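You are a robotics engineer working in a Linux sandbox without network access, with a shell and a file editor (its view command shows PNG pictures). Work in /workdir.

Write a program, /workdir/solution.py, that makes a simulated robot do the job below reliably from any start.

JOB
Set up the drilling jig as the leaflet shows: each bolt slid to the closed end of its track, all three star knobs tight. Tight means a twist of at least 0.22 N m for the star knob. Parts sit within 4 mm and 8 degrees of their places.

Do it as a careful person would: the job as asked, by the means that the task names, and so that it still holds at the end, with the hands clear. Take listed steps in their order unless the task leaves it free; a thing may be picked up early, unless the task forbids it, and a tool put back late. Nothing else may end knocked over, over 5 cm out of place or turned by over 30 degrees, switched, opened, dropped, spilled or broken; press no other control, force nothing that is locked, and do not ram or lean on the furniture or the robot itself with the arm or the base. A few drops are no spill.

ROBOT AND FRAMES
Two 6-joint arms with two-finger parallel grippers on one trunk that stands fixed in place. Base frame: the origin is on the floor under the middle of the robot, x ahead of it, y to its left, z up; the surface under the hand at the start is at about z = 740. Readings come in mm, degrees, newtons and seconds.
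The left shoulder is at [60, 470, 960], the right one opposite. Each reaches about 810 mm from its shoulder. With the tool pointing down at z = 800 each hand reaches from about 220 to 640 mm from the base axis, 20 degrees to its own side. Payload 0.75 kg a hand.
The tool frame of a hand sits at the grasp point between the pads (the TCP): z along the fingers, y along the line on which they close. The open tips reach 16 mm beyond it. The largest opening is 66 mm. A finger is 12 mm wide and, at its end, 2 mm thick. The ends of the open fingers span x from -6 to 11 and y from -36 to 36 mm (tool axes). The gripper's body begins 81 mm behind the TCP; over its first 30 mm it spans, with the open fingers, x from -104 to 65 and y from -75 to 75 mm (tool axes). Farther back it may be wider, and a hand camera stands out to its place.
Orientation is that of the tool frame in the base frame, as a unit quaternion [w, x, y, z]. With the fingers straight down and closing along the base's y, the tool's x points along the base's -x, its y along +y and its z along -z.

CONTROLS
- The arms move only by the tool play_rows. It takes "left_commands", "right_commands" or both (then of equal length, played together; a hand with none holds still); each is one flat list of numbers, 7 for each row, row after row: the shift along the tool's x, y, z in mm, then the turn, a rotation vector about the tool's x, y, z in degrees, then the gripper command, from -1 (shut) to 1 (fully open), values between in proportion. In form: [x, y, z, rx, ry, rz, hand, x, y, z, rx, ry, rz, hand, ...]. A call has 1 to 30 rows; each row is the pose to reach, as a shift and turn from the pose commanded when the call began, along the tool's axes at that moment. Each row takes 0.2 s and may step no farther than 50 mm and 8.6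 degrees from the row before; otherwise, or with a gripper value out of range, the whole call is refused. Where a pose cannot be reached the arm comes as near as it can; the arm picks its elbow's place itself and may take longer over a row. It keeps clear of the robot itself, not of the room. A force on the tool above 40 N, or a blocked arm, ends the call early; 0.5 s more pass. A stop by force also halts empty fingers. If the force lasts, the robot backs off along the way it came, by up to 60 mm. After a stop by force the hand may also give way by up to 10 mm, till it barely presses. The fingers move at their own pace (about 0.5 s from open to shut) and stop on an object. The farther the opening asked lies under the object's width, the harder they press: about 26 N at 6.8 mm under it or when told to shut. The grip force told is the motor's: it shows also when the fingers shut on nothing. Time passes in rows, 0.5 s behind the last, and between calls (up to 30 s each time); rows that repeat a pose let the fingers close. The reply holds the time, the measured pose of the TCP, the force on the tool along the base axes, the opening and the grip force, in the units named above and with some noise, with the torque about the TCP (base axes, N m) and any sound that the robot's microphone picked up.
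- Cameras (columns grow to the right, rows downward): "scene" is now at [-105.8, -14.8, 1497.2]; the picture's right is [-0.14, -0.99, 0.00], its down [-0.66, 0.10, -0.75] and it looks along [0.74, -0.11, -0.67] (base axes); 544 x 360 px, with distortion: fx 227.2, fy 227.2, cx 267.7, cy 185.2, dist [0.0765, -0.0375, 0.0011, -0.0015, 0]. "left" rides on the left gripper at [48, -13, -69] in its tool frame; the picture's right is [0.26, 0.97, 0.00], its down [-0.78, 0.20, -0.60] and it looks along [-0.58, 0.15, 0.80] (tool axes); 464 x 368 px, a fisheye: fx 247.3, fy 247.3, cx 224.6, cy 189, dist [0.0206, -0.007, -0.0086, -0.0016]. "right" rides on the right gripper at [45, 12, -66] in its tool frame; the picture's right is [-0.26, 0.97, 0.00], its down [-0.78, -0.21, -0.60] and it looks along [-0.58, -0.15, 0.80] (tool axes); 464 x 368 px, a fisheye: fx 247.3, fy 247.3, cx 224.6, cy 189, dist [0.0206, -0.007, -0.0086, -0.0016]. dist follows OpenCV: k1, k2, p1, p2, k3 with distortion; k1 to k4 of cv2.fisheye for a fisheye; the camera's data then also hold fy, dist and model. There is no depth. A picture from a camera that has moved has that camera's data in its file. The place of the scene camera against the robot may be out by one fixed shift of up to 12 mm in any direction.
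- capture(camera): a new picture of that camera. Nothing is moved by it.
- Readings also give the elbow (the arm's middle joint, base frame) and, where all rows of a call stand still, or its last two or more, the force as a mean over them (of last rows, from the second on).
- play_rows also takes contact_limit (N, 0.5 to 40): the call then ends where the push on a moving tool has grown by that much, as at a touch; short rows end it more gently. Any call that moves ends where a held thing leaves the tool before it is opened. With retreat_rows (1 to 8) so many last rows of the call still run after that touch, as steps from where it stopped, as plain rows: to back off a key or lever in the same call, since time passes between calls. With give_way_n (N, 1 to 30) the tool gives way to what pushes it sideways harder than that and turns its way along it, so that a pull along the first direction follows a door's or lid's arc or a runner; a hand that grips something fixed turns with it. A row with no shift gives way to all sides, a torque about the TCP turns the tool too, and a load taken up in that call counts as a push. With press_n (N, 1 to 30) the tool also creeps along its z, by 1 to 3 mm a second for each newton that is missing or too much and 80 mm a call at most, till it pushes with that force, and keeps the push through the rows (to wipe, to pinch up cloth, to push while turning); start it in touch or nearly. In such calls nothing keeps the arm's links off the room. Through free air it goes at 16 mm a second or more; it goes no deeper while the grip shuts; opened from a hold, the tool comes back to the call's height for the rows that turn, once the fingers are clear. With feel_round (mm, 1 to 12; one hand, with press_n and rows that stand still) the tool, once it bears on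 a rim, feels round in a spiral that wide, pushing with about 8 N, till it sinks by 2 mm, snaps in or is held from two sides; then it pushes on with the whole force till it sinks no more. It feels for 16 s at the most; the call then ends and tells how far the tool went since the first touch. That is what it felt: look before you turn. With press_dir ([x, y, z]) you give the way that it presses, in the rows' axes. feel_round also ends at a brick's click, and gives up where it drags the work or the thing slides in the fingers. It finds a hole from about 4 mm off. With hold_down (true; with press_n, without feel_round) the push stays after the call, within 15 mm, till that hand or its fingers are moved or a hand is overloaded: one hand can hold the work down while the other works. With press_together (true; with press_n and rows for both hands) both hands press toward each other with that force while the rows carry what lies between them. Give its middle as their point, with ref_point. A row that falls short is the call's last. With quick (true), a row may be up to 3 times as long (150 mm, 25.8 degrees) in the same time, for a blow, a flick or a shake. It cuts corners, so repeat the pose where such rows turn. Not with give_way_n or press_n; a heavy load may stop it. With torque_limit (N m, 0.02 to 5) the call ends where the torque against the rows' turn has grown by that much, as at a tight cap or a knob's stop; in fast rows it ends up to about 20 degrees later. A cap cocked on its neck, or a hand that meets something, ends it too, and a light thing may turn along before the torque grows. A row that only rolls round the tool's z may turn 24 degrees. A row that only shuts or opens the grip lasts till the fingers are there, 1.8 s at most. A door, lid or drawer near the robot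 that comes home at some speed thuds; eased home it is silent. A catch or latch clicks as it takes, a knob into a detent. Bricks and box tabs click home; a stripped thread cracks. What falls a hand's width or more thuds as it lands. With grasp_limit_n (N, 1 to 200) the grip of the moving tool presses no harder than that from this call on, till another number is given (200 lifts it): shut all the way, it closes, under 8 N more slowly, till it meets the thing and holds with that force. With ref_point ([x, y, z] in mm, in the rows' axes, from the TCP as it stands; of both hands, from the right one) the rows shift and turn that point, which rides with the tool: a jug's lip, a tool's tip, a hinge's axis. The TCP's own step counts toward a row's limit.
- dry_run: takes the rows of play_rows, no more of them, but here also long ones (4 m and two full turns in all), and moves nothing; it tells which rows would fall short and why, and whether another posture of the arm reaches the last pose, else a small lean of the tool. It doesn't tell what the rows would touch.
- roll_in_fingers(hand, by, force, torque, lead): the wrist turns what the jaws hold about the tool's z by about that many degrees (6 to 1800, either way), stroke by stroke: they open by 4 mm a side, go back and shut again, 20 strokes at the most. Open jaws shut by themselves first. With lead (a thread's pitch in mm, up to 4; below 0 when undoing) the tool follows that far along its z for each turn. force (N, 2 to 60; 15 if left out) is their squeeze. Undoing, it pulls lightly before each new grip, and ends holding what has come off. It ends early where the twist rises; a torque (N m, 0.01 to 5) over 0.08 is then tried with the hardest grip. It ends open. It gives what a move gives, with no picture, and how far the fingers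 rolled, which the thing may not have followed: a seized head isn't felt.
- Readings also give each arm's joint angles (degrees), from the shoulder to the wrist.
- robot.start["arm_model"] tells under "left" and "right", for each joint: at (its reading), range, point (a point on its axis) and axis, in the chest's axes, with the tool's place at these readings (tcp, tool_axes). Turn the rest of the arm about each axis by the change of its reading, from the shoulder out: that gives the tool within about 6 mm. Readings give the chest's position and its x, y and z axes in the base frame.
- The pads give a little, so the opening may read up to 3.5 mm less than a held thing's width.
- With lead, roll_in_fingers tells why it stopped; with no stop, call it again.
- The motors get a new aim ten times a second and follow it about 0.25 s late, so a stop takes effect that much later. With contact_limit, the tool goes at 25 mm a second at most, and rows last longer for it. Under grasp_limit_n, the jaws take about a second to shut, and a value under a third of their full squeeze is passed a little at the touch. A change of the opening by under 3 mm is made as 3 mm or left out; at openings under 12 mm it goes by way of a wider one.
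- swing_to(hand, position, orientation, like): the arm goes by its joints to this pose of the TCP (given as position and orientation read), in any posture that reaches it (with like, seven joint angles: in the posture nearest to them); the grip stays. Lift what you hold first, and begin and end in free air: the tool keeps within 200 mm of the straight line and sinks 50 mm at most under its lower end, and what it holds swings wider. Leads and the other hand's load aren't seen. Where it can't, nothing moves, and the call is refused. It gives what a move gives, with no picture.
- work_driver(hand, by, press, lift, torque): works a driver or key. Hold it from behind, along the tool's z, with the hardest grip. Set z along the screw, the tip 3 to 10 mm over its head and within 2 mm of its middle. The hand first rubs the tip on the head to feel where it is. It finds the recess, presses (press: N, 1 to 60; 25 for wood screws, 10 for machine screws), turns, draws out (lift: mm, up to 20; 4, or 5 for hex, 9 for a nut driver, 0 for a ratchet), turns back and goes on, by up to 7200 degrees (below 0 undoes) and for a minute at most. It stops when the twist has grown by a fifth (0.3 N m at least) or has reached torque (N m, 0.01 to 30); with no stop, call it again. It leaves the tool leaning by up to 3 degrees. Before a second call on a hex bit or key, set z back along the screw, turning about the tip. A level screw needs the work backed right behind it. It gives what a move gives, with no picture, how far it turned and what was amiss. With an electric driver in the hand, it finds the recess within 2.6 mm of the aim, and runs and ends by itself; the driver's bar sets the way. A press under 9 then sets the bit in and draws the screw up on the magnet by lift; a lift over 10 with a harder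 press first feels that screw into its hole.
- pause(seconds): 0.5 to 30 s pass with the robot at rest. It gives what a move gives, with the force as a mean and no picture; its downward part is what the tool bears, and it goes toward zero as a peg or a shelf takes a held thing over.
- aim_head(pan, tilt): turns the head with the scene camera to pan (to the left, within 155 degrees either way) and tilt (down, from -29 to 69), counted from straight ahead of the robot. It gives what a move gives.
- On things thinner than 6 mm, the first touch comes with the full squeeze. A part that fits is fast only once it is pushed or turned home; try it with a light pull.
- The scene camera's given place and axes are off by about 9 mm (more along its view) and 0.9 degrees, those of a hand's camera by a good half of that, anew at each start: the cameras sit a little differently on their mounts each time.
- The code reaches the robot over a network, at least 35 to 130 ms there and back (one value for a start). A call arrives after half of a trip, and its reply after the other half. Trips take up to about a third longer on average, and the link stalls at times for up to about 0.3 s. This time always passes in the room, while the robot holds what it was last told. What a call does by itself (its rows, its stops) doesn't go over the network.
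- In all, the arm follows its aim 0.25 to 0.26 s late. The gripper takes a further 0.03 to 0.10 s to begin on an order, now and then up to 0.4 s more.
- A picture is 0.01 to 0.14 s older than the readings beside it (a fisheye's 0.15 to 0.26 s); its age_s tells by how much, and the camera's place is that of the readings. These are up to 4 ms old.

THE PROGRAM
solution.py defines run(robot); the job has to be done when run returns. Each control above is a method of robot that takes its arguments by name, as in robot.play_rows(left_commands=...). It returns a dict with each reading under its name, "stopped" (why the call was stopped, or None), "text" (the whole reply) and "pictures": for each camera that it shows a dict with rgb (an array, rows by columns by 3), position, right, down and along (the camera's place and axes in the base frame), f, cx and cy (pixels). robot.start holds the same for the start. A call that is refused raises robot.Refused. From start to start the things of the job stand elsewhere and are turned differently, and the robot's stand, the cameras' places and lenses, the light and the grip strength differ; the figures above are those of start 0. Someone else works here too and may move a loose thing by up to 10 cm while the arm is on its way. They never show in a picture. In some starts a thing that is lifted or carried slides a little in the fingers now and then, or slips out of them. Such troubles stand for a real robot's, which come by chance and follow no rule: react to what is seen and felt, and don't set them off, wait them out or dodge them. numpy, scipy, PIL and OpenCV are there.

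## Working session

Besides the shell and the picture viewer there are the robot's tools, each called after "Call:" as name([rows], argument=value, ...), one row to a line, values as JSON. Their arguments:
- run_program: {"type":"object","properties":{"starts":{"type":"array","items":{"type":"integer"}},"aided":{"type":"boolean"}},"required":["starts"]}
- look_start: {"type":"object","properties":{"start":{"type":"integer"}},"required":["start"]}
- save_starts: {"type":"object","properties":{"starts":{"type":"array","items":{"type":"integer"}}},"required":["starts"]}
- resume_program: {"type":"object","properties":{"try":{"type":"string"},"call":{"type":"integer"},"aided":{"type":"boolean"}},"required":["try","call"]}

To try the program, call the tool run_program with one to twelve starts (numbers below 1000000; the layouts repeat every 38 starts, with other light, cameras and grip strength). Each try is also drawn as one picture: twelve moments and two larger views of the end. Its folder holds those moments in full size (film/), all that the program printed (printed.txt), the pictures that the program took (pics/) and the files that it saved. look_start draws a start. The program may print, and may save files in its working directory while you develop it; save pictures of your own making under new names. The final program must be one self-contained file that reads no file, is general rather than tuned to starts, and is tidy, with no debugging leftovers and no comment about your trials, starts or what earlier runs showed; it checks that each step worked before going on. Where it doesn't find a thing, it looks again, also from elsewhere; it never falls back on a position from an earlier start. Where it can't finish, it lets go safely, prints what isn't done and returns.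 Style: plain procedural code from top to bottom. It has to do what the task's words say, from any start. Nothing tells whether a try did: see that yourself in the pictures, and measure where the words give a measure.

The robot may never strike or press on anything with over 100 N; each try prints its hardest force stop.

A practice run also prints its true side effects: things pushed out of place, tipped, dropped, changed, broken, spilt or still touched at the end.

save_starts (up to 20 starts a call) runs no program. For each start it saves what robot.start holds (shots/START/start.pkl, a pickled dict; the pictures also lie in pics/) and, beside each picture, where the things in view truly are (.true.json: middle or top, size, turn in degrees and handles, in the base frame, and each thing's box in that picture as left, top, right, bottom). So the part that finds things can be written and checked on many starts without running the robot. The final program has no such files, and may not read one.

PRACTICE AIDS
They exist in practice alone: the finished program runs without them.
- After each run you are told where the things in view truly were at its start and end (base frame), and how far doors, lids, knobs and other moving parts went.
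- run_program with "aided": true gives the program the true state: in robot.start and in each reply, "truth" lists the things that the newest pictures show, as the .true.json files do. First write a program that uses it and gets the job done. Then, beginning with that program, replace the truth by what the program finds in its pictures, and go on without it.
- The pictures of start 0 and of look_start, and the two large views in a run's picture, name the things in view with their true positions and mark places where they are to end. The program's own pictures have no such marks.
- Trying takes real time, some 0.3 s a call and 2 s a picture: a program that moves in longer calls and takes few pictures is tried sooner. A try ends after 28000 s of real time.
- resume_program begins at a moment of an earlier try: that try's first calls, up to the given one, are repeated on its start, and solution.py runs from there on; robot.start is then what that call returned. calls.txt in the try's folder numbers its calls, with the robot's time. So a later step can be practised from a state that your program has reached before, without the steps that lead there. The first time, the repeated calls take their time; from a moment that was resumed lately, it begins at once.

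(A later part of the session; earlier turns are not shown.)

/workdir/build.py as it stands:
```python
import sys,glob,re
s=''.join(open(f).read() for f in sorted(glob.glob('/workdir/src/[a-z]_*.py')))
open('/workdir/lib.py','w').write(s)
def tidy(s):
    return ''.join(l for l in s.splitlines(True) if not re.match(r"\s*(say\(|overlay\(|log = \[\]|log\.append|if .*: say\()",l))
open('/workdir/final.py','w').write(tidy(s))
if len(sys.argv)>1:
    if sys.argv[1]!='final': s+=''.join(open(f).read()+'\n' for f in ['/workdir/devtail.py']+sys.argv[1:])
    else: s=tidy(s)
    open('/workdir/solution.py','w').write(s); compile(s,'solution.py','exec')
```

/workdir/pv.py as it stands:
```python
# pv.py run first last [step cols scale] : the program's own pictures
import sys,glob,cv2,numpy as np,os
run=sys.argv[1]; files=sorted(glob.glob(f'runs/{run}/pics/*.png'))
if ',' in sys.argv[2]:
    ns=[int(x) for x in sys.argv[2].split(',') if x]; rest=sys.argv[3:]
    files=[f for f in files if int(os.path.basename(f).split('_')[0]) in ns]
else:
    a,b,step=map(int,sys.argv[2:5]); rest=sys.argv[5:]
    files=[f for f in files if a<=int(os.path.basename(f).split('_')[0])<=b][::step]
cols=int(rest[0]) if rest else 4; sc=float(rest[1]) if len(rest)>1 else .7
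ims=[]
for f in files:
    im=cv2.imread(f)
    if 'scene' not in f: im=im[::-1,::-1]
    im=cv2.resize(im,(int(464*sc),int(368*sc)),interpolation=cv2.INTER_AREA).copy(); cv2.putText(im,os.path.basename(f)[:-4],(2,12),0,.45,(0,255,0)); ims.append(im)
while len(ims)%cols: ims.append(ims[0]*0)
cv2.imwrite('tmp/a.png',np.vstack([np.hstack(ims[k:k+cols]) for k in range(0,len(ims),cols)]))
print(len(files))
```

View /workdir/runs/047_start3008/film.png

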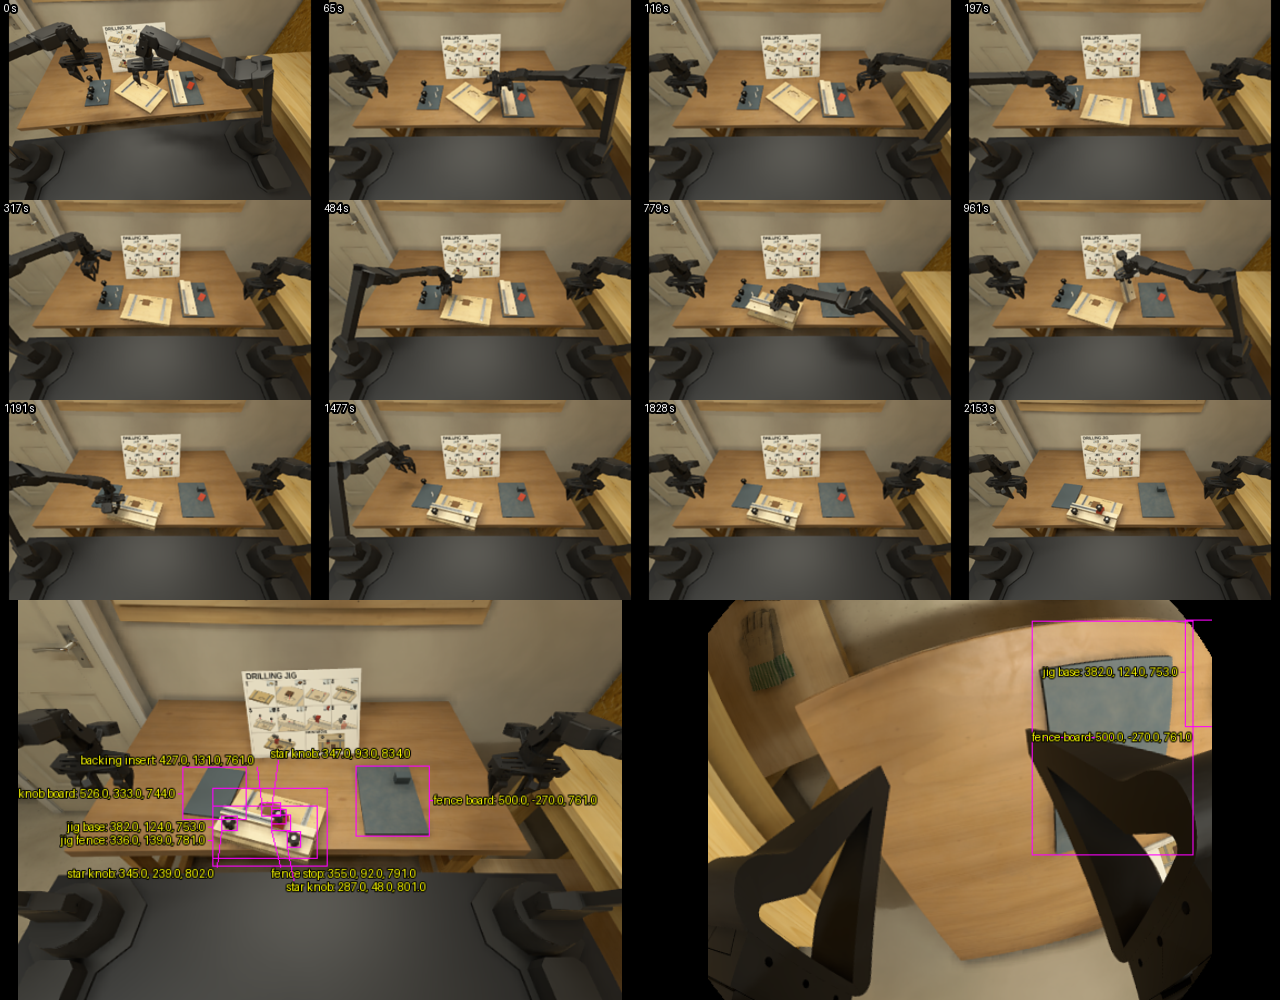

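```bash
cd /workdir && awk '$2>520 && $2<1000 && $4=="capture"{printf "%s@%d ", $1,$2}' runs/047_start3008/calls.txt; echo; python pv.py 047_start3008 300 620 3 6 0.5
```

```text
291@522 295@528 307@543 313@549 317@563 325@577 330@583 333@589 339@604 341@608 344@616 348@632 359@654 363@658 370@663 376@669 400@693 421@715 432@724 438@730 454@747 467@762 481@778 490@784 497@791 514@809 525@818 530@823 547@842 561@853 566@858 584@887 591@907 593@911 596@919 602@926 608@932 612@947 619@967 624@971 645@993 
12
```

View /workdir/tmp/a.png

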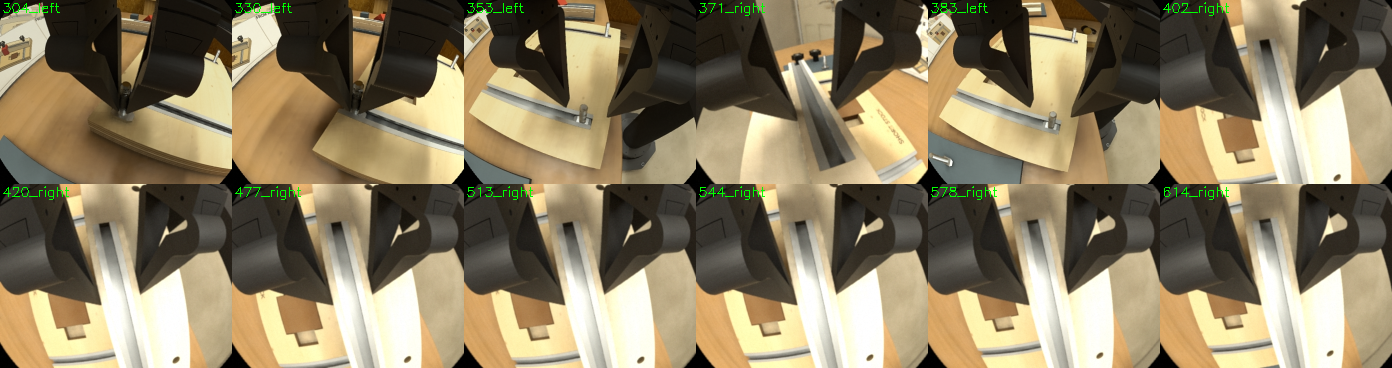

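```bash
cd /workdir && python pv.py 047_start3008 345 410 1 4 0.8; ls runs/047_start3008/pics | grep png | awk -F_ '$1>=345 && $1<=410' | tr '\n' ' '; sed -n 330,378p runs/047_start3008/calls.txt | tr '\n' ';'; cat src/d_motion.py | sed -n 60,244p
```

```text
12
347_left.png 353_left.png 357_right.png 366_right.png 371_right.png 374_right.png 381_left.png 383_left.png 386_left.png 391_right.png 402_right.png 406_right.png 330 583.3 s capture;331 585.3 s play_rows;332 589.7 s play_rows;333 589.8 s capture;334 592.0 s play_rows;335 593.9 s play_rows;336 595.9 s play_rows;337 600.1 s play_rows;338 604.1 s play_rows;339 604.2 s capture;340 608.3 s play_rows;341 608.5 s capture;342 615.4 s play_rows;343 616.8 s play_rows;344 616.9 s capture;345 623.2 s play_rows;346 629.9 s play_rows;347 632.1 s play_rows;348 632.2 s capture;349 633.6 s play_rows;350 634.4 s play_rows;351 635.2 s play_rows;352 636.0 s play_rows;353 636.8 s play_rows;354 638.5 s play_rows;355 640.0 s play_rows;356 641.6 s play_rows;357 648.3 s play_rows;358 654.3 s play_rows;359 654.5 s capture;360 655.9 s play_rows;361 657.4 s play_rows;362 658.3 s play_rows;363 658.4 s capture;364 659.4 s play_rows;365 660.3 s play_rows;366 661.1 s play_rows;367 661.9 s play_rows;368 662.7 s play_rows;369 663.5 s play_rows;370 663.6 s capture;371 665.3 s play_rows;372 666.5 s play_rows;373 667.4 s play_rows;374 668.8 s play_rows;375 669.6 s play_rows;376 669.7 s capture;377 670.7 s play_rows;378 671.6 s play_rows;        reply = arm['robot'].play_rows(**{side + '_commands': [float(v) for v in np.ravel(rows)]}, **options)
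        arm['command'] = poses[first:first + 30][-1]
        note(arm, reply)
        if reply['stopped']:
            resume(arm)
            if 'torque_limit' in options and 'torque' in reply['stopped']:
                return
            raise Trouble(f"the {side} arm was stopped ({reply['stopped']})")
        if 'out of reach' in reply['text']:
            short = gap(aimed(arm), tool(arm))
            resume(arm)
            say('  SHORT', short)
            if norm(short / [15, 15, 15, 8, 8, 25]) > 1:
                raise Trouble(f'the {side} arm fell short')
            return
    if free and np.abs(arm['aim'] - arm['q']).max() > 3: say('  LATE', arm['aim'] - arm['q'], arm['sag'], len(poses))
    if free:
        if arm['adrift']:
            arm['command'] = arm['command'] @ turn('z', arm['q'][5] - arm['aim'][5])
            arm.update(aim=np.r_[arm['aim'][:5], arm['q'][5]], adrift=False)
        if norm(gap(aimed(arm), tool(arm)) / [40, 40, 40, 9, 9, 9]) > 1:
            resume(arm)
            raise Trouble(f'the {side} arm did not get where it was sent')
        late = np.clip(arm['aim'] - arm['q'], -2, 2)
        turned_back = (arm['way'] * old_way < 0) & (norm((arm['q'] - before)[:3]) < 4)
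        share = 0.35 * turned_back * np.clip(late, -0.5, 0.5)
        arm['friction'] = np.clip(arm['friction'] + share * arm['way'], 0.5 * FRICTION, 1.7 * FRICTION)
        arm['sag'] = np.clip(arm['sag'] + late - share, -MOST_SAG, MOST_SAG)
        arm['aim'] = arm['q']


def glide(arm, goal, step=15.0, **options):
    """Move the tool along a straight line."""
    start = aimed(arm)
    way = gap(start, goal)
    path = between(start, goal, 1 + int(max(norm(way[:3]) / step, norm(way[3:]) / 6)))
    drive(arm, joints_for(arm, np.array(path)), **options)


def settle(arm, goal, point=(0, 0, 0), within=(2.0, 4.0)):
    """Bring a point that rides with the tool near to where the goal pose has it, sideways and in height."""
    for _ in range(4):
        now = tool(arm)
        miss, askew = spot(goal, *point) - spot(now, *point), norm(gap(now, goal)[3:])
        if norm(miss[:2]) < within[0] and abs(miss[2]) < within[1] and askew < 1.2:
            break
        q = joints_for(arm, goal)
        drive(arm, [np.where(np.abs(q - arm['q']) > [0.08, 0.15, 0.2, 0.25, 0.25, 0.25], q, arm['q'])])


def offset(pose, goal, point):
    """How far a point that rides with a pose is from where the goal has it, and the turn, along the room's axes."""
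    return np.r_[spot(pose, *point) - spot(goal, *point), goal[:3, :3] @ gap(goal, pose)[3:]]


def ease(arm, way, step=3.0, free=False, **options):
    """Shift the tool's aim by a short way along the room's axes."""
    glide(arm, shift(*way) @ aimed(arm), step, free=free, **options)


def wrist_turns(arm, point, moves):
    """The turns of the joints that shift a point of the tool by x and y and turn it about the upright, with the wrist alone."""
    now = tool(arm)
    rates = [offset(true_pose(arm['side'], arm['errors'], arm['q'] + step), now, point)[[0, 1, 5]] for step in np.eye(6)[3:]]
    return np.array(moves) @ inv(rates) @ np.eye(6)[3:]


def swivel(arm, point, moves):
    """Make small moves with the wrist, which does not stick."""
    drive(arm, arm['aim'] + wrist_turns(arm, point, moves), free=False)


def slack(arm):
    """Where the tool would be if nothing held its wrist back."""
    return true_pose(arm['side'], arm['errors'], np.r_[arm['q'][:3], arm['aim'][3:]])


def feed(arm, point, way, moves, **options):
    """Shift the tool's aim by a short way while the wrist makes small moves."""
    path = joints_for(arm, np.array(between(aimed(arm), shift(*way) @ aimed(arm), len(moves))))
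    drive(arm, path + wrist_turns(arm, point, moves), free=False, **options)


def trim(arm, goal, point, tries=3):
    """Line a point of the tool up with a pose, at whatever height it is."""
    for _ in range(tries):
        off = offset(tool(arm), goal, point)
        if norm(off[:2]) < 0.4 and abs(off[5]) < 0.3:
            break
        swivel(arm, point, [-off[[0, 1, 5]]])


def poise(arm, goal, point):
    """Come straight down on a pose, so that the joints are set for going on downward."""
    if joints_for(arm, goal)[2] < JOINT_LOW[2] - 8:
        raise Trouble(f"the work is too far for the {arm['side']} arm")
    glide(arm, shift(z=10) @ goal, step=8, rest=1)
    settle(arm, shift(z=10) @ goal, point)
    ease(arm, -offset(tool(arm), goal, point)[2] * UP, free=True)
    trim(arm, goal, point, 1)
    if norm(offset(tool(arm), goal, point)[:3]) > 18:
        raise Trouble(f"the {arm['side']} hand is held back")


def pressing(arm, point):
    """How far under a point of the tool its aim lies; each millimetre makes about two newtons."""
    return offset(tool(arm), aimed(arm), point)[2]


def lower(arm, goal, point, height):
    """Come down to a height over the goal in ever shorter steps, or until the tool is held up."""
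    for _ in range(12):
        over = offset(tool(arm), goal, point)[2] - height
        if over < 0.3 or pressing(arm, point) > 3.5:
            break
        ease(arm, -min(0.25 + 0.5 * over, 2.5) * UP)


def relieve(arm):
    """Take the lead off the large joints, so that they stay where they are when the fingers open."""
    arm.update(aim=np.r_[arm['q'][:3], arm['aim'][3:]], way=arm['way'] * [0, 0, 0, 1, 1, 1])
    drive(arm, [arm['aim']], free=False)


def roll(arm, angle, speed=21.0, **options):
    """Turn the last joint alone to an angle; return the twist that the tool meets there."""
    drive(arm, np.linspace(arm['aim'], np.r_[arm['aim'][:5], angle], 2 + int(abs(angle - arm['aim'][5]) / 110))[1:],
          free=False, pace=(45.0, speed), **options)
    return arm['reply'][arm['side'] + '_ft_torque'][2]


def reachable(arm, pose):
    """The pose, drawn in toward the shoulder if the wrist could not get that far."""
    wrist = spot(pose, z=-HAND) - shoulder(arm['side']) - arm['errors'][6:]
    excess = norm(wrist[:2]) - np.sqrt(595.0 ** 2 - wrist[2] ** 2)
    return shift(*-max(excess, 0) * unit(wrist[:2])) @ pose


def sweep_of(arm, start, goal):
    """The tool's poses when the joints turn evenly from one pose to another."""
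    first, last = joints_for(arm, np.array([start, goal]))
    count = 2 + int(max(np.abs(last - first).max() / 7, norm(spot(goal) - spot(start)) / 30))
    return np.array([true_pose(arm['side'], arm['errors'], q) for q in np.linspace(first, last, count + 1)])


def travel(arm, goal, height, **options):
    """Go up to a height, over to the goal by the joints, and down to it."""
    start = tool(arm)
    ends = [reachable(arm, shift(z=max(height - pose[2, 3], 0)) @ pose) for pose in (start, goal)]
    path = between(start, ends[0], 1 + int(norm(spot(ends[0]) - spot(start)) / 20))
    way = sweep_of(arm, *ends)
    for pose, level in zip(way[1:], np.linspace(ends[0][2, 3], ends[1][2, 3], len(way))[1:]):
        path.append(reachable(arm, shift(z=max(level - pose[2, 3], 0)) @ pose))
    path += between(ends[1], goal, 1 + int(norm(spot(ends[1]) - spot(goal)) / 20))
    path = joints_for(arm, np.array(path))
    path[:, 3:] = np.clip(path[:, 3:], JOINT_LOW[3:] - 4, JOINT_HIGH[3:] + 4)
    drive(arm, path, **options)


def set_fingers(arm, opening):
    if opening == arm['opening'] and abs(arm['width'] - opening) < 2:
        return
    arm['opening'] = float(opening)
    row = [0.0] * 6 + [2 * arm['opening'] / FULL_WIDTH - 1]
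    note(arm, arm['robot'].play_rows(**{arm['side'] + '_commands': row}, grasp_limit_n=200))


def park(arm):
    home = shift(330, 470 * SIDES[arm['side']], 960) @ DOWN
    if norm(spot(tool(arm)) - spot(home)) > 40:
        travel(arm, home, 930)


def snap(arm):
    """A view from the hand's camera."""
    side = arm['side']
    picture = arm['robot'].capture(camera=side)['pictures'][side]
    arm['q'] = inverse(side, given_place(picture) @ inv(arm['given_mount']))
    view = develop(picture, None if arm['mount'] is None else tool(arm) @ arm['mount'])
    view['q'], view['tool'] = arm['q'], tool(arm)
    if arm['mount'] is not None:
        mask_fingers(view, arm['mount'], arm['width'])
    return view
```

View /workdir/tmp/a.png

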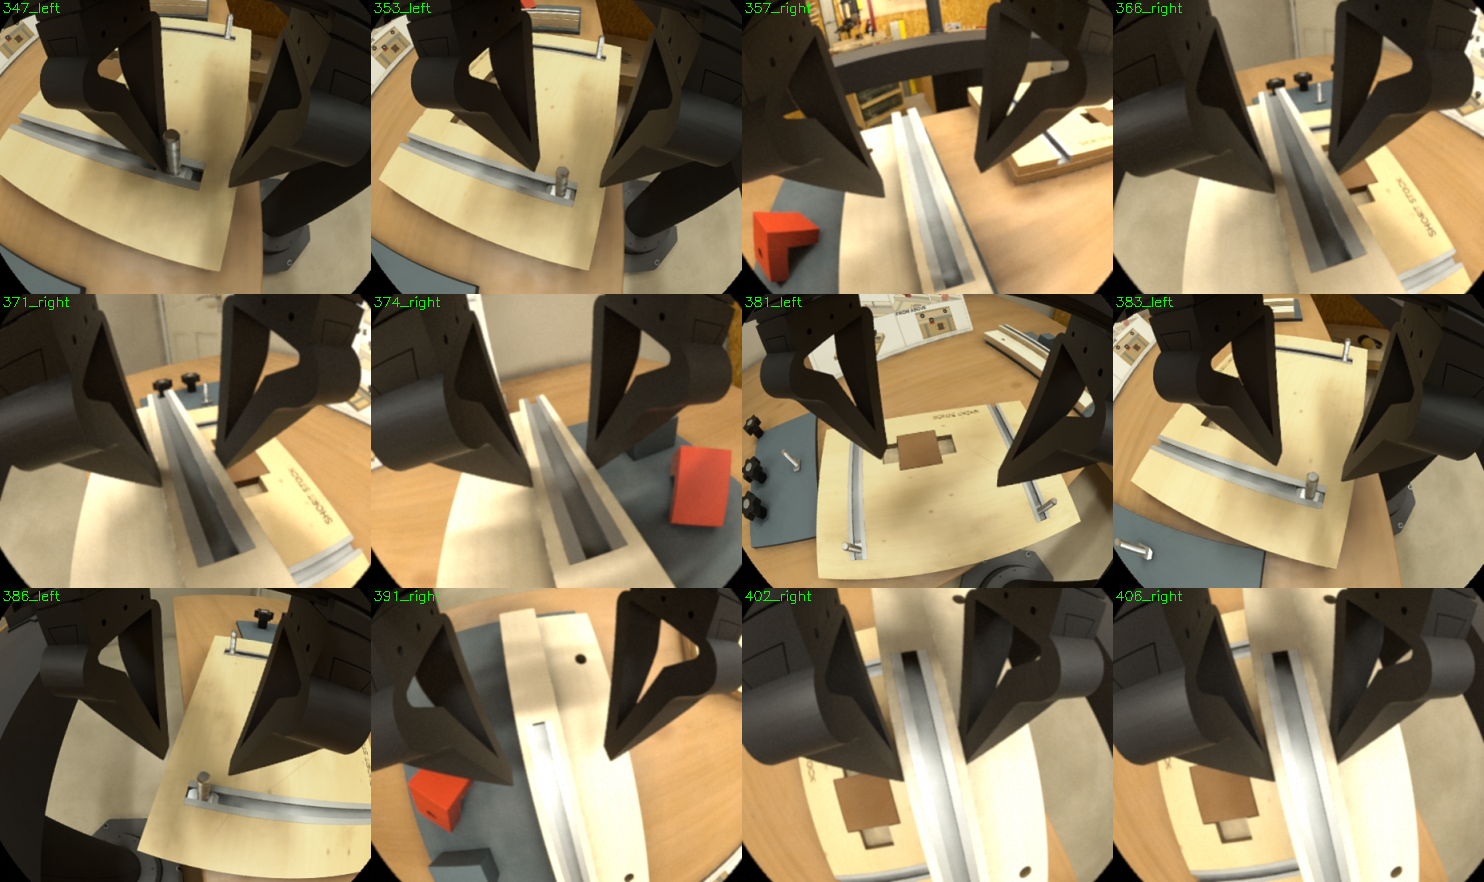

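```bash
cd /workdir && python build.py x8.py && python unused.py
```

```text
unused local sweep score
undefined []
longest lines [144, 139, 136, 135, 134, 134, 134, 134, 133, 133]
```

Call:
run_program(starts=[3005,3008,1011,2008,2009,2010,2011,2012,2013,2014,2015,2016], aided=true)

```text
start 3005: the program ran to its end; ended at 1271 s after 748 calls; force stops 0; side effects: none; picture: runs/048_start3005/film.png
truly, at the start (base frame, mm): jig base middle [418.0, 74.0, 753.0], turned 84.0 degrees; backing insert middle [452.0, -295.0, 754.0], turned -114.0 degrees; jig fence middle [450.0, -169.0, 765.0], turned -180.0 degrees; fence stop middle [365.0, -377.0, 751.0], turned 97.0 degrees; track bolt middle [362.0, 458.0, 745.0], turned -90.0 degrees; track bolt middle [465.0, 323.0, 769.0], turned -90.0 degrees; track bolt middle [515.0, 322.0, 769.0], turned -113.0 degrees; star knob middle [406.0, 389.0, 767.0], turned 8.0 degrees; star knob middle [465.0, 398.0, 767.0], turned 90.0 degrees; star knob middle [540.0, 398.0, 767.0], turned 90.0 degrees; knob board middle [465.0, 360.0, 744.0], turned -90.0 degrees; fence board middle [450.0, -220.0, 761.0], turned -90.0 degrees
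truly, at the end (base frame, mm): jig base middle [351.0, 72.0, 753.0], turned 83.0 degrees; backing insert middle [396.0, 87.0, 760.0], turned 83.0 degrees; jig fence middle [304.0, 79.0, 782.0], turned 83.0 degrees; fence stop middle [330.0, 35.0, 792.0], turned 82.0 degrees; star knob middle [271.0, -18.0, 802.0], turned -12.0 degrees; star knob middle [296.0, 180.0, 802.0], turned -135.0 degrees; star knob middle [324.0, 36.0, 834.0], turned 43.0 degrees; knob board middle [465.0, 360.0, 744.0], turned -90.0 degrees; fence board middle [450.0, -220.0, 761.0], turned -90.0 degrees
Trouble: the insert is not where it was
The jig is set up.

start 3008: the program ran to its end; ended at 1278 s after 774 calls; force stops 0; side effects: none; picture: runs/048_start3008/film.png
truly, at the start (base frame, mm): jig base middle [474.0, 27.0, 753.0], turned 50.0 degrees; backing insert middle [583.0, -403.0, 750.0], turned -46.0 degrees; jig fence middle [500.0, -219.0, 765.0], turned -180.0 degrees; fence stop middle [497.0, -319.0, 760.0], turned -128.0 degrees; track bolt middle [436.0, 296.0, 769.0], turned -113.0 degrees; track bolt middle [515.0, 273.0, 769.0], turned -90.0 degrees; track bolt middle [567.0, 270.0, 769.0], turned 50.0 degrees; star knob middle [455.0, 345.0, 767.0], turned 114.0 degrees; star knob middle [515.0, 348.0, 767.0], turned 90.0 degrees; star knob middle [620.0, 374.0, 767.0], turned 106.0 degrees; knob board middle [515.0, 310.0, 744.0], turned -90.0 degrees
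truly, at the end (base frame, mm): jig base middle [390.0, 65.0, 753.0], turned 75.0 degrees; backing insert middle [436.0, 73.0, 761.0], turned -15.0 degrees; jig fence middle [344.0, 78.0, 781.0], turned 74.0 degrees; fence stop middle [364.0, 30.0, 792.0], turned 75.0 degrees; star knob middle [350.0, 179.0, 802.0], turned -23.0 degrees; star knob middle [298.0, -14.0, 801.0], turned 38.0 degrees; star knob middle [357.0, 32.0, 834.0], turned 82.0 degrees; knob board middle [515.0, 310.0, 744.0], turned -90.0 degrees; fence board middle [500.0, -270.0, 761.0], turned -90.0 degrees
The jig is set up.

start 1011: the program ran to its end; ended at 1398 s after 848 calls; force stops 0; side effects: none; picture: runs/048_start1011/film.png
truly, at the start (base frame, mm): jig base middle [522.0, -35.0, 753.0], turned -175.0 degrees; backing insert middle [422.0, -405.0, 754.0], turned 51.0 degrees; jig fence middle [550.0, -269.0, 765.0], turned 180.0 degrees; fence stop middle [508.0, -450.0, 758.0], turned 29.0 degrees; track bolt middle [490.0, 223.0, 769.0], turned -90.0 degrees; track bolt middle [565.0, 223.0, 769.0], turned -90.0 degrees; track bolt middle [640.0, 223.0, 769.0], turned -90.0 degrees; star knob middle [488.0, 278.0, 767.0], turned 57.0 degrees; star knob middle [565.0, 298.0, 767.0], turned 90.0 degrees; star knob middle [640.0, 298.0, 767.0], turned 90.0 degrees; knob board middle [565.0, 260.0, 744.0], turned -90.0 degrees; fence board middle [550.0, -320.0, 761.0], turned -90.0 degrees
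truly, at the end (base frame, mm): jig base middle [435.0, -78.0, 752.0], turned 162.0 degrees; backing insert middle [428.0, -32.0, 759.0], turned -108.0 degrees; jig fence middle [420.0, -124.0, 781.0], turned 162.0 degrees; fence stop middle [467.0, -105.0, 791.0], turned 163.0 degrees; track bolt middle [465.0, -112.0, 810.0], turned -114.0 degrees; star knob middle [318.0, -111.0, 800.0], turned 8.0 degrees; star knob middle [508.0, -174.0, 802.0], turned -175.0 degrees; star knob middle [465.0, -112.0, 834.0], turned -176.0 degrees; fence board middle [550.0, -320.0, 761.0], turned -90.0 degrees; knob board middle [565.0, 260.0, 744.0], turned -90.0 degrees
The jig is set up.

start 2008: the program ran to its end; ended at 1515 s after 971 calls; force stops 0; side effects: none; picture: runs/048_start2008/film.png
truly, at the start (base frame, mm): jig base middle [480.0, 77.0, 753.0], turned 57.0 degrees; backing insert middle [348.0, -283.0, 754.0], turned -87.0 degrees; jig fence middle [500.0, -169.0, 765.0], turned -180.0 degrees; fence stop middle [545.0, -357.0, 758.0], turned -6.0 degrees; track bolt middle [459.0, 316.0, 769.0], turned 33.0 degrees; track bolt middle [524.0, 322.0, 769.0], turned -89.0 degrees; track bolt middle [583.0, 323.0, 769.0], turned -22.0 degrees; star knob middle [431.0, 440.0, 758.0], turned 173.0 degrees; star knob middle [510.0, 412.0, 767.0], turned 171.0 degrees; star knob middle [598.0, 398.0, 767.0], turned 91.0 degrees; fence board middle [500.0, -220.0, 761.0], turned -90.0 degrees; knob board middle [523.0, 359.0, 744.0], turned -89.0 degrees
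truly, at the end (base frame, mm): jig base middle [378.0, 79.0, 753.0], turned 86.0 degrees; backing insert middle [421.0, 96.0, 760.0], turned -94.0 degrees; jig fence middle [330.0, 83.0, 782.0], turned 86.0 degrees; fence stop middle [359.0, 41.0, 792.0], turned 84.0 degrees; star knob middle [303.0, -16.0, 802.0], turned -117.0 degrees; star knob middle [317.0, 184.0, 802.0], turned -39.0 degrees; star knob middle [352.0, 42.0, 834.0], turned 170.0 degrees; knob board middle [524.0, 359.0, 744.0], turned -89.0 degrees; fence board middle [500.0, -220.0, 761.0], turned -90.0 degrees
Trouble: the left arm was stopped (stopped in row 3 (left hand): the held thing left the tool; the commanded pose is now the measured one)
The jig is set up.

start 2009: the program ran to its end; ended at 1306 s after 824 calls; force stops 0; side effects: none; picture: runs/048_start2009/film.png
truly, at the start (base frame, mm): jig base middle [568.0, 31.0, 753.0], turned -120.0 degrees; backing insert middle [451.0, -345.0, 754.0], turned -138.0 degrees; jig fence middle [550.0, -219.0, 765.0], turned 180.0 degrees; fence stop middle [448.0, -440.0, 751.0], turned 156.0 degrees; track bolt middle [423.0, 264.0, 745.0], turned 7.0 degrees; track bolt middle [588.0, 264.0, 769.0], turned 35.0 degrees; track bolt middle [639.0, 273.0, 769.0], turned -91.0 degrees; star knob middle [498.0, 314.0, 767.0], turned 115.0 degrees; star knob middle [565.0, 349.0, 767.0], turned 89.0 degrees; star knob middle [631.0, 393.0, 758.0], turned -54.0 degrees; knob board middle [565.0, 311.0, 744.0], turned -91.0 degrees; fence board middle [550.0, -270.0, 761.0], turned -90.0 degrees
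truly, at the end (base frame, mm): jig base middle [430.0, 34.0, 753.0], turned -104.0 degrees; backing insert middle [385.0, 25.0, 760.0], turned -14.0 degrees; jig fence middle [476.0, 22.0, 782.0], turned -104.0 degrees; fence stop middle [454.0, 69.0, 792.0], turned -105.0 degrees; star knob middle [471.0, -80.0, 802.0], turned 154.0 degrees; star knob middle [519.0, 115.0, 802.0], turned -138.0 degrees; star knob middle [461.0, 67.0, 834.0], turned 95.0 degrees; knob board middle [565.0, 311.0, 744.0], turned -91.0 degrees; fence board middle [550.0, -270.0, 761.0], turned -90.0 degrees
Trouble: the bolt lies too near the base
The jig is set up.

start 2010: the program ran to its end; ended at 1327 s after 807 calls; force stops 0; side effects: none; picture: runs/048_start2010/film.png
truly, at the start (base frame, mm): jig base middle [555.0, 80.0, 753.0], turned -90.0 degrees; backing insert middle [405.0, -287.0, 754.0], turned 143.0 degrees; jig fence middle [500.0, -169.0, 765.0], turned -180.0 degrees; fence stop middle [487.0, -335.0, 756.0], turned 91.0 degrees; track bolt middle [440.0, 292.0, 769.0], turned -102.0 degrees; track bolt middle [521.0, 321.0, 769.0], turned -89.0 degrees; track bolt middle [596.0, 323.0, 769.0], turned -89.0 degrees; star knob middle [392.0, 432.0, 758.0], turned 123.0 degrees; star knob middle [471.0, 422.0, 767.0], turned -24.0 degrees; star knob middle [595.0, 398.0, 767.0], turned 91.0 degrees; knob board middle [521.0, 359.0, 744.0], turned -89.0 degrees; fence board middle [500.0, -220.0, 761.0], turned -90.0 degrees
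truly, at the end (base frame, mm): jig base middle [406.0, 95.0, 753.0], turned -112.0 degrees; backing insert middle [360.0, 92.0, 760.0], turned -22.0 degrees; jig fence middle [450.0, 76.0, 782.0], turned -112.0 degrees; fence stop middle [436.0, 126.0, 792.0], turned -113.0 degrees; star knob middle [442.0, 123.0, 834.0], turned -89.0 degrees; star knob middle [430.0, -24.0, 802.0], turned 86.0 degrees; star knob middle [506.0, 162.0, 802.0], turned 28.0 degrees; knob board middle [521.0, 359.0, 744.0], turned -89.0 degrees; fence board middle [500.0, -220.0, 761.0], turned -90.0 degrees
Trouble: the insert is not where it was
Trouble: the right arm was stopped (stopped in row 5 (right hand): the held thing left the tool; the commanded pose is now the measured one)
The jig is set up.

start 2011: the program ran to its end; ended at 1470 s after 889 calls; force stops 0; side effects: none; picture: runs/048_start2011/film.png
truly, at the start (base frame, mm): jig base middle [567.0, 80.0, 753.0], turned 3.0 degrees; backing insert middle [420.0, -324.0, 754.0], turned 108.0 degrees; jig fence middle [543.0, -219.0, 765.0], turned 180.0 degrees; fence stop middle [591.0, -386.0, 755.0], turned -143.0 degrees; track bolt middle [423.0, 270.0, 748.0], turned 90.0 degrees; track bolt middle [565.0, 273.0, 769.0], turned -90.0 degrees; track bolt middle [640.0, 273.0, 769.0], turned -90.0 degrees; star knob middle [397.0, 374.0, 758.0], turned 147.0 degrees; star knob middle [538.0, 360.0, 767.0], turned -50.0 degrees; star knob middle [749.0, 358.0, 758.0], turned 145.0 degrees; knob board middle [565.0, 310.0, 744.0], turned -90.0 degrees; fence board middle [543.0, -269.0, 761.0], turned -90.0 degrees
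truly, at the end (base frame, mm): jig base middle [437.0, 73.0, 753.0], turned 74.0 degrees; backing insert middle [482.0, 80.0, 761.0], turned 164.0 degrees; jig fence middle [391.0, 86.0, 781.0], turned 74.0 degrees; fence stop middle [411.0, 39.0, 792.0], turned 72.0 degrees; star knob middle [344.0, -5.0, 801.0], turned -82.0 degrees; star knob middle [398.0, 187.0, 802.0], turned -138.0 degrees; star knob middle [403.0, 41.0, 834.0], turned -54.0 degrees; knob board middle [565.0, 310.0, 744.0], turned -90.0 degrees; fence board middle [545.0, -269.0, 761.0], turned -90.0 degrees
The jig is set up.

start 2012: the program ran to its end; ended at 1354 s after 862 calls; force stops 0; side effects: none; picture: runs/048_start2012/film.png
truly, at the start (base frame, mm): jig base middle [574.0, 45.0, 753.0], turned 90.0 degrees; backing insert middle [380.0, -263.0, 754.0], turned -113.0 degrees; jig fence middle [500.0, -169.0, 765.0], turned -180.0 degrees; track bolt middle [415.0, 349.0, 769.0], turned 133.0 degrees; track bolt middle [510.0, 366.0, 769.0], turned -82.0 degrees; track bolt middle [631.0, 432.0, 760.0], turned -176.0 degrees; star knob middle [414.0, 415.0, 767.0], turned 99.0 degrees; star knob middle [480.0, 319.0, 767.0], turned 108.0 degrees; star knob middle [586.0, 423.0, 767.0], turned 95.0 degrees; knob board middle [515.0, 379.0, 744.0], turned -85.0 degrees; fence board middle [500.0, -220.0, 761.0], turned -90.0 degrees
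truly, at the end (base frame, mm): jig base middle [395.0, 90.0, 753.0], turned 86.0 degrees; backing insert middle [438.0, 107.0, 760.0], turned -3.0 degrees; jig fence middle [347.0, 93.0, 782.0], turned 86.0 degrees; fence stop middle [377.0, 51.0, 792.0], turned 85.0 degrees; star knob middle [321.0, -5.0, 802.0], turned 110.0 degrees; star knob middle [333.0, 194.0, 802.0], turned 45.0 degrees; star knob middle [370.0, 51.0, 834.0], turned 112.0 degrees; knob board middle [510.0, 381.0, 744.0], turned -84.0 degrees; fence board middle [500.0, -220.0, 761.0], turned -90.0 degrees
Trouble: the bolt is not where it was
The jig is set up.

start 2013: the program ran to its end; ended at 1890 s after 1100 calls; force stops 1, the hardest at 40 N; side effects: none; picture: runs/048_start2013/film.png
truly, at the start (base frame, mm): jig base middle [509.0, -36.0, 753.0], turned 171.0 degrees; backing insert middle [398.0, -368.0, 754.0], turned 180.0 degrees; jig fence middle [550.0, -269.0, 765.0], turned -180.0 degrees; fence stop middle [548.0, -421.0, 756.0], turned -2.0 degrees; track bolt middle [419.0, 283.0, 745.0], turned -12.0 degrees; track bolt middle [566.0, 212.0, 769.0], turned -91.0 degrees; track bolt middle [649.0, 196.0, 769.0], turned -129.0 degrees; star knob middle [471.0, 331.0, 758.0], turned -125.0 degrees; star knob middle [559.0, 251.0, 767.0], turned 91.0 degrees; star knob middle [651.0, 309.0, 767.0], turned -126.0 degrees; knob board middle [567.0, 249.0, 744.0], turned -91.0 degrees; fence board middle [550.0, -320.0, 761.0], turned -90.0 degrees
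truly, at the end (base frame, mm): jig base middle [399.0, 6.0, 753.0], turned -69.0 degrees; backing insert middle [367.0, -28.0, 760.0], turned -159.0 degrees; jig fence middle [443.0, 24.0, 782.0], turned -69.0 degrees; fence stop middle [400.0, 46.0, 792.0], turned -65.0 degrees; star knob middle [427.0, 124.0, 802.0], turned -138.0 degrees; star knob middle [498.0, -63.0, 802.0], turned 107.0 degrees; star knob middle [407.0, 50.0, 834.0], turned -49.0 degrees; fence board middle [552.0, -324.0, 761.0], turned -89.0 degrees; knob board middle [567.0, 258.0, 744.0], turned -95.0 degrees
Trouble: the base was not recognised
Trouble: the base was not recognised
Trouble: the base has come too near the edge
Trouble: the left arm was stopped (stopped in row 5 (left hand): the arm was blocked; the commanded pose is now the measured one)
The jig is set up.

start 2014: the program ran to its end; ended at 1264 s after 751 calls; force stops 0; side effects: none; picture: runs/048_start2014/film.png
truly, at the start (base frame, mm): jig base middle [531.0, -34.0, 753.0], turned 87.0 degrees; backing insert middle [409.0, -420.0, 754.0], turned -8.0 degrees; jig fence middle [483.0, -289.0, 765.0], turned -178.0 degrees; fence stop middle [511.0, -519.0, 751.0], turned -95.0 degrees; track bolt middle [440.0, 172.0, 769.0], turned -90.0 degrees; track bolt middle [515.0, 172.0, 769.0], turned -90.0 degrees; track bolt middle [590.0, 172.0, 769.0], turned -90.0 degrees; star knob middle [426.0, 297.0, 757.0], turned -13.0 degrees; star knob middle [515.0, 247.0, 767.0], turned 90.0 degrees; star knob middle [579.0, 290.0, 758.0], turned -119.0 degrees; knob board middle [515.0, 210.0, 744.0], turned -90.0 degrees; fence board middle [503.0, -375.0, 761.0], turned -92.0 degrees
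truly, at the end (base frame, mm): jig base middle [393.0, -35.0, 753.0], turned 94.0 degrees; backing insert middle [433.0, -11.0, 760.0], turned 94.0 degrees; jig fence middle [345.0, -38.0, 782.0], turned 94.0 degrees; fence stop middle [380.0, -76.0, 792.0], turned 93.0 degrees; track bolt middle [373.0, -76.0, 811.0], turned 178.0 degrees; star knob middle [333.0, -139.0, 802.0], turned -63.0 degrees; star knob middle [373.0, -76.0, 834.0], turned 120.0 degrees; star knob middle [318.0, 60.0, 802.0], turned -176.0 degrees; fence board middle [503.0, -375.0, 761.0], turned -92.0 degrees; knob board middle [515.0, 210.0, 744.0], turned -90.0 degrees
Trouble: the knob is not where it was
The jig is set up.

start 2015: the program ran to its end; ended at 1268 s after 786 calls; force stops 0; side effects: none; picture: runs/048_start2015/film.png
truly, at the start (base frame, mm): jig base middle [555.0, 80.0, 753.0], turned -90.0 degrees; backing insert middle [445.0, -380.0, 745.0], turned 4.0 degrees; jig fence middle [500.0, -169.0, 765.0], turned 180.0 degrees; fence stop middle [516.0, -296.0, 760.0], turned 159.0 degrees; track bolt middle [411.0, 339.0, 769.0], turned -32.0 degrees; track bolt middle [456.0, 385.0, 769.0], turned 44.0 degrees; track bolt middle [590.0, 322.0, 769.0], turned -90.0 degrees; star knob middle [442.0, 292.0, 767.0], turned 83.0 degrees; star knob middle [515.0, 398.0, 767.0], turned 90.0 degrees; star knob middle [574.0, 396.0, 767.0], turned 67.0 degrees; knob board middle [515.0, 360.0, 744.0], turned -90.0 degrees; fence board middle [500.0, -220.0, 761.0], turned -90.0 degrees
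truly, at the end (base frame, mm): jig base middle [407.0, 97.0, 753.0], turned -109.0 degrees; backing insert middle [361.0, 92.0, 760.0], turned 71.0 degrees; jig fence middle [453.0, 82.0, 782.0], turned -109.0 degrees; fence stop middle [436.0, 130.0, 792.0], turned -110.0 degrees; star knob middle [439.0, -19.0, 802.0], turned 95.0 degrees; star knob middle [504.0, 170.0, 802.0], turned -55.0 degrees; star knob middle [442.0, 127.0, 834.0], turned 2.0 degrees; knob board middle [515.0, 360.0, 744.0], turned -90.0 degrees; fence board middle [500.0, -220.0, 761.0], turned -90.0 degrees
The jig is set up.

start 2016: the program ran to its end; ended at 1364 s after 843 calls; force stops 0; side effects: none; picture: runs/048_start2016/film.png
truly, at the start (base frame, mm): jig base middle [548.0, -3.0, 753.0], turned 35.0 degrees; backing insert middle [419.0, -440.0, 751.0], turned 123.0 degrees; jig fence middle [550.0, -269.0, 765.0], turned 180.0 degrees; fence stop middle [556.0, -427.0, 755.0], turned -171.0 degrees; track bolt middle [490.0, 222.0, 769.0], turned -90.0 degrees; track bolt middle [565.0, 222.0, 769.0], turned -90.0 degrees; track bolt middle [640.0, 222.0, 769.0], turned -90.0 degrees; star knob middle [407.0, 392.0, 758.0], turned 13.0 degrees; star knob middle [565.0, 298.0, 767.0], turned 90.0 degrees; star knob middle [643.0, 282.0, 767.0], turned -79.0 degrees; knob board middle [565.0, 260.0, 744.0], turned -90.0 degrees; fence board middle [550.0, -320.0, 761.0], turned -90.0 degrees
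truly, at the end (base frame, mm): jig base middle [419.0, -27.0, 753.0], turned 85.0 degrees; backing insert middle [462.0, -11.0, 761.0], turned 175.0 degrees; jig fence middle [370.0, -23.0, 781.0], turned 85.0 degrees; fence stop middle [399.0, -63.0, 792.0], turned 85.0 degrees; track bolt middle [392.0, -64.0, 811.0], turned -14.0 degrees; star knob middle [392.0, -64.0, 834.0], turned 76.0 degrees; star knob middle [359.0, 78.0, 802.0], turned -72.0 degrees; star knob middle [342.0, -122.0, 801.0], turned -74.0 degrees; fence board middle [550.0, -320.0, 761.0], turned -90.0 degrees; knob board middle [565.0, 260.0, 744.0], turned -90.0 degrees
The jig is set up.
```

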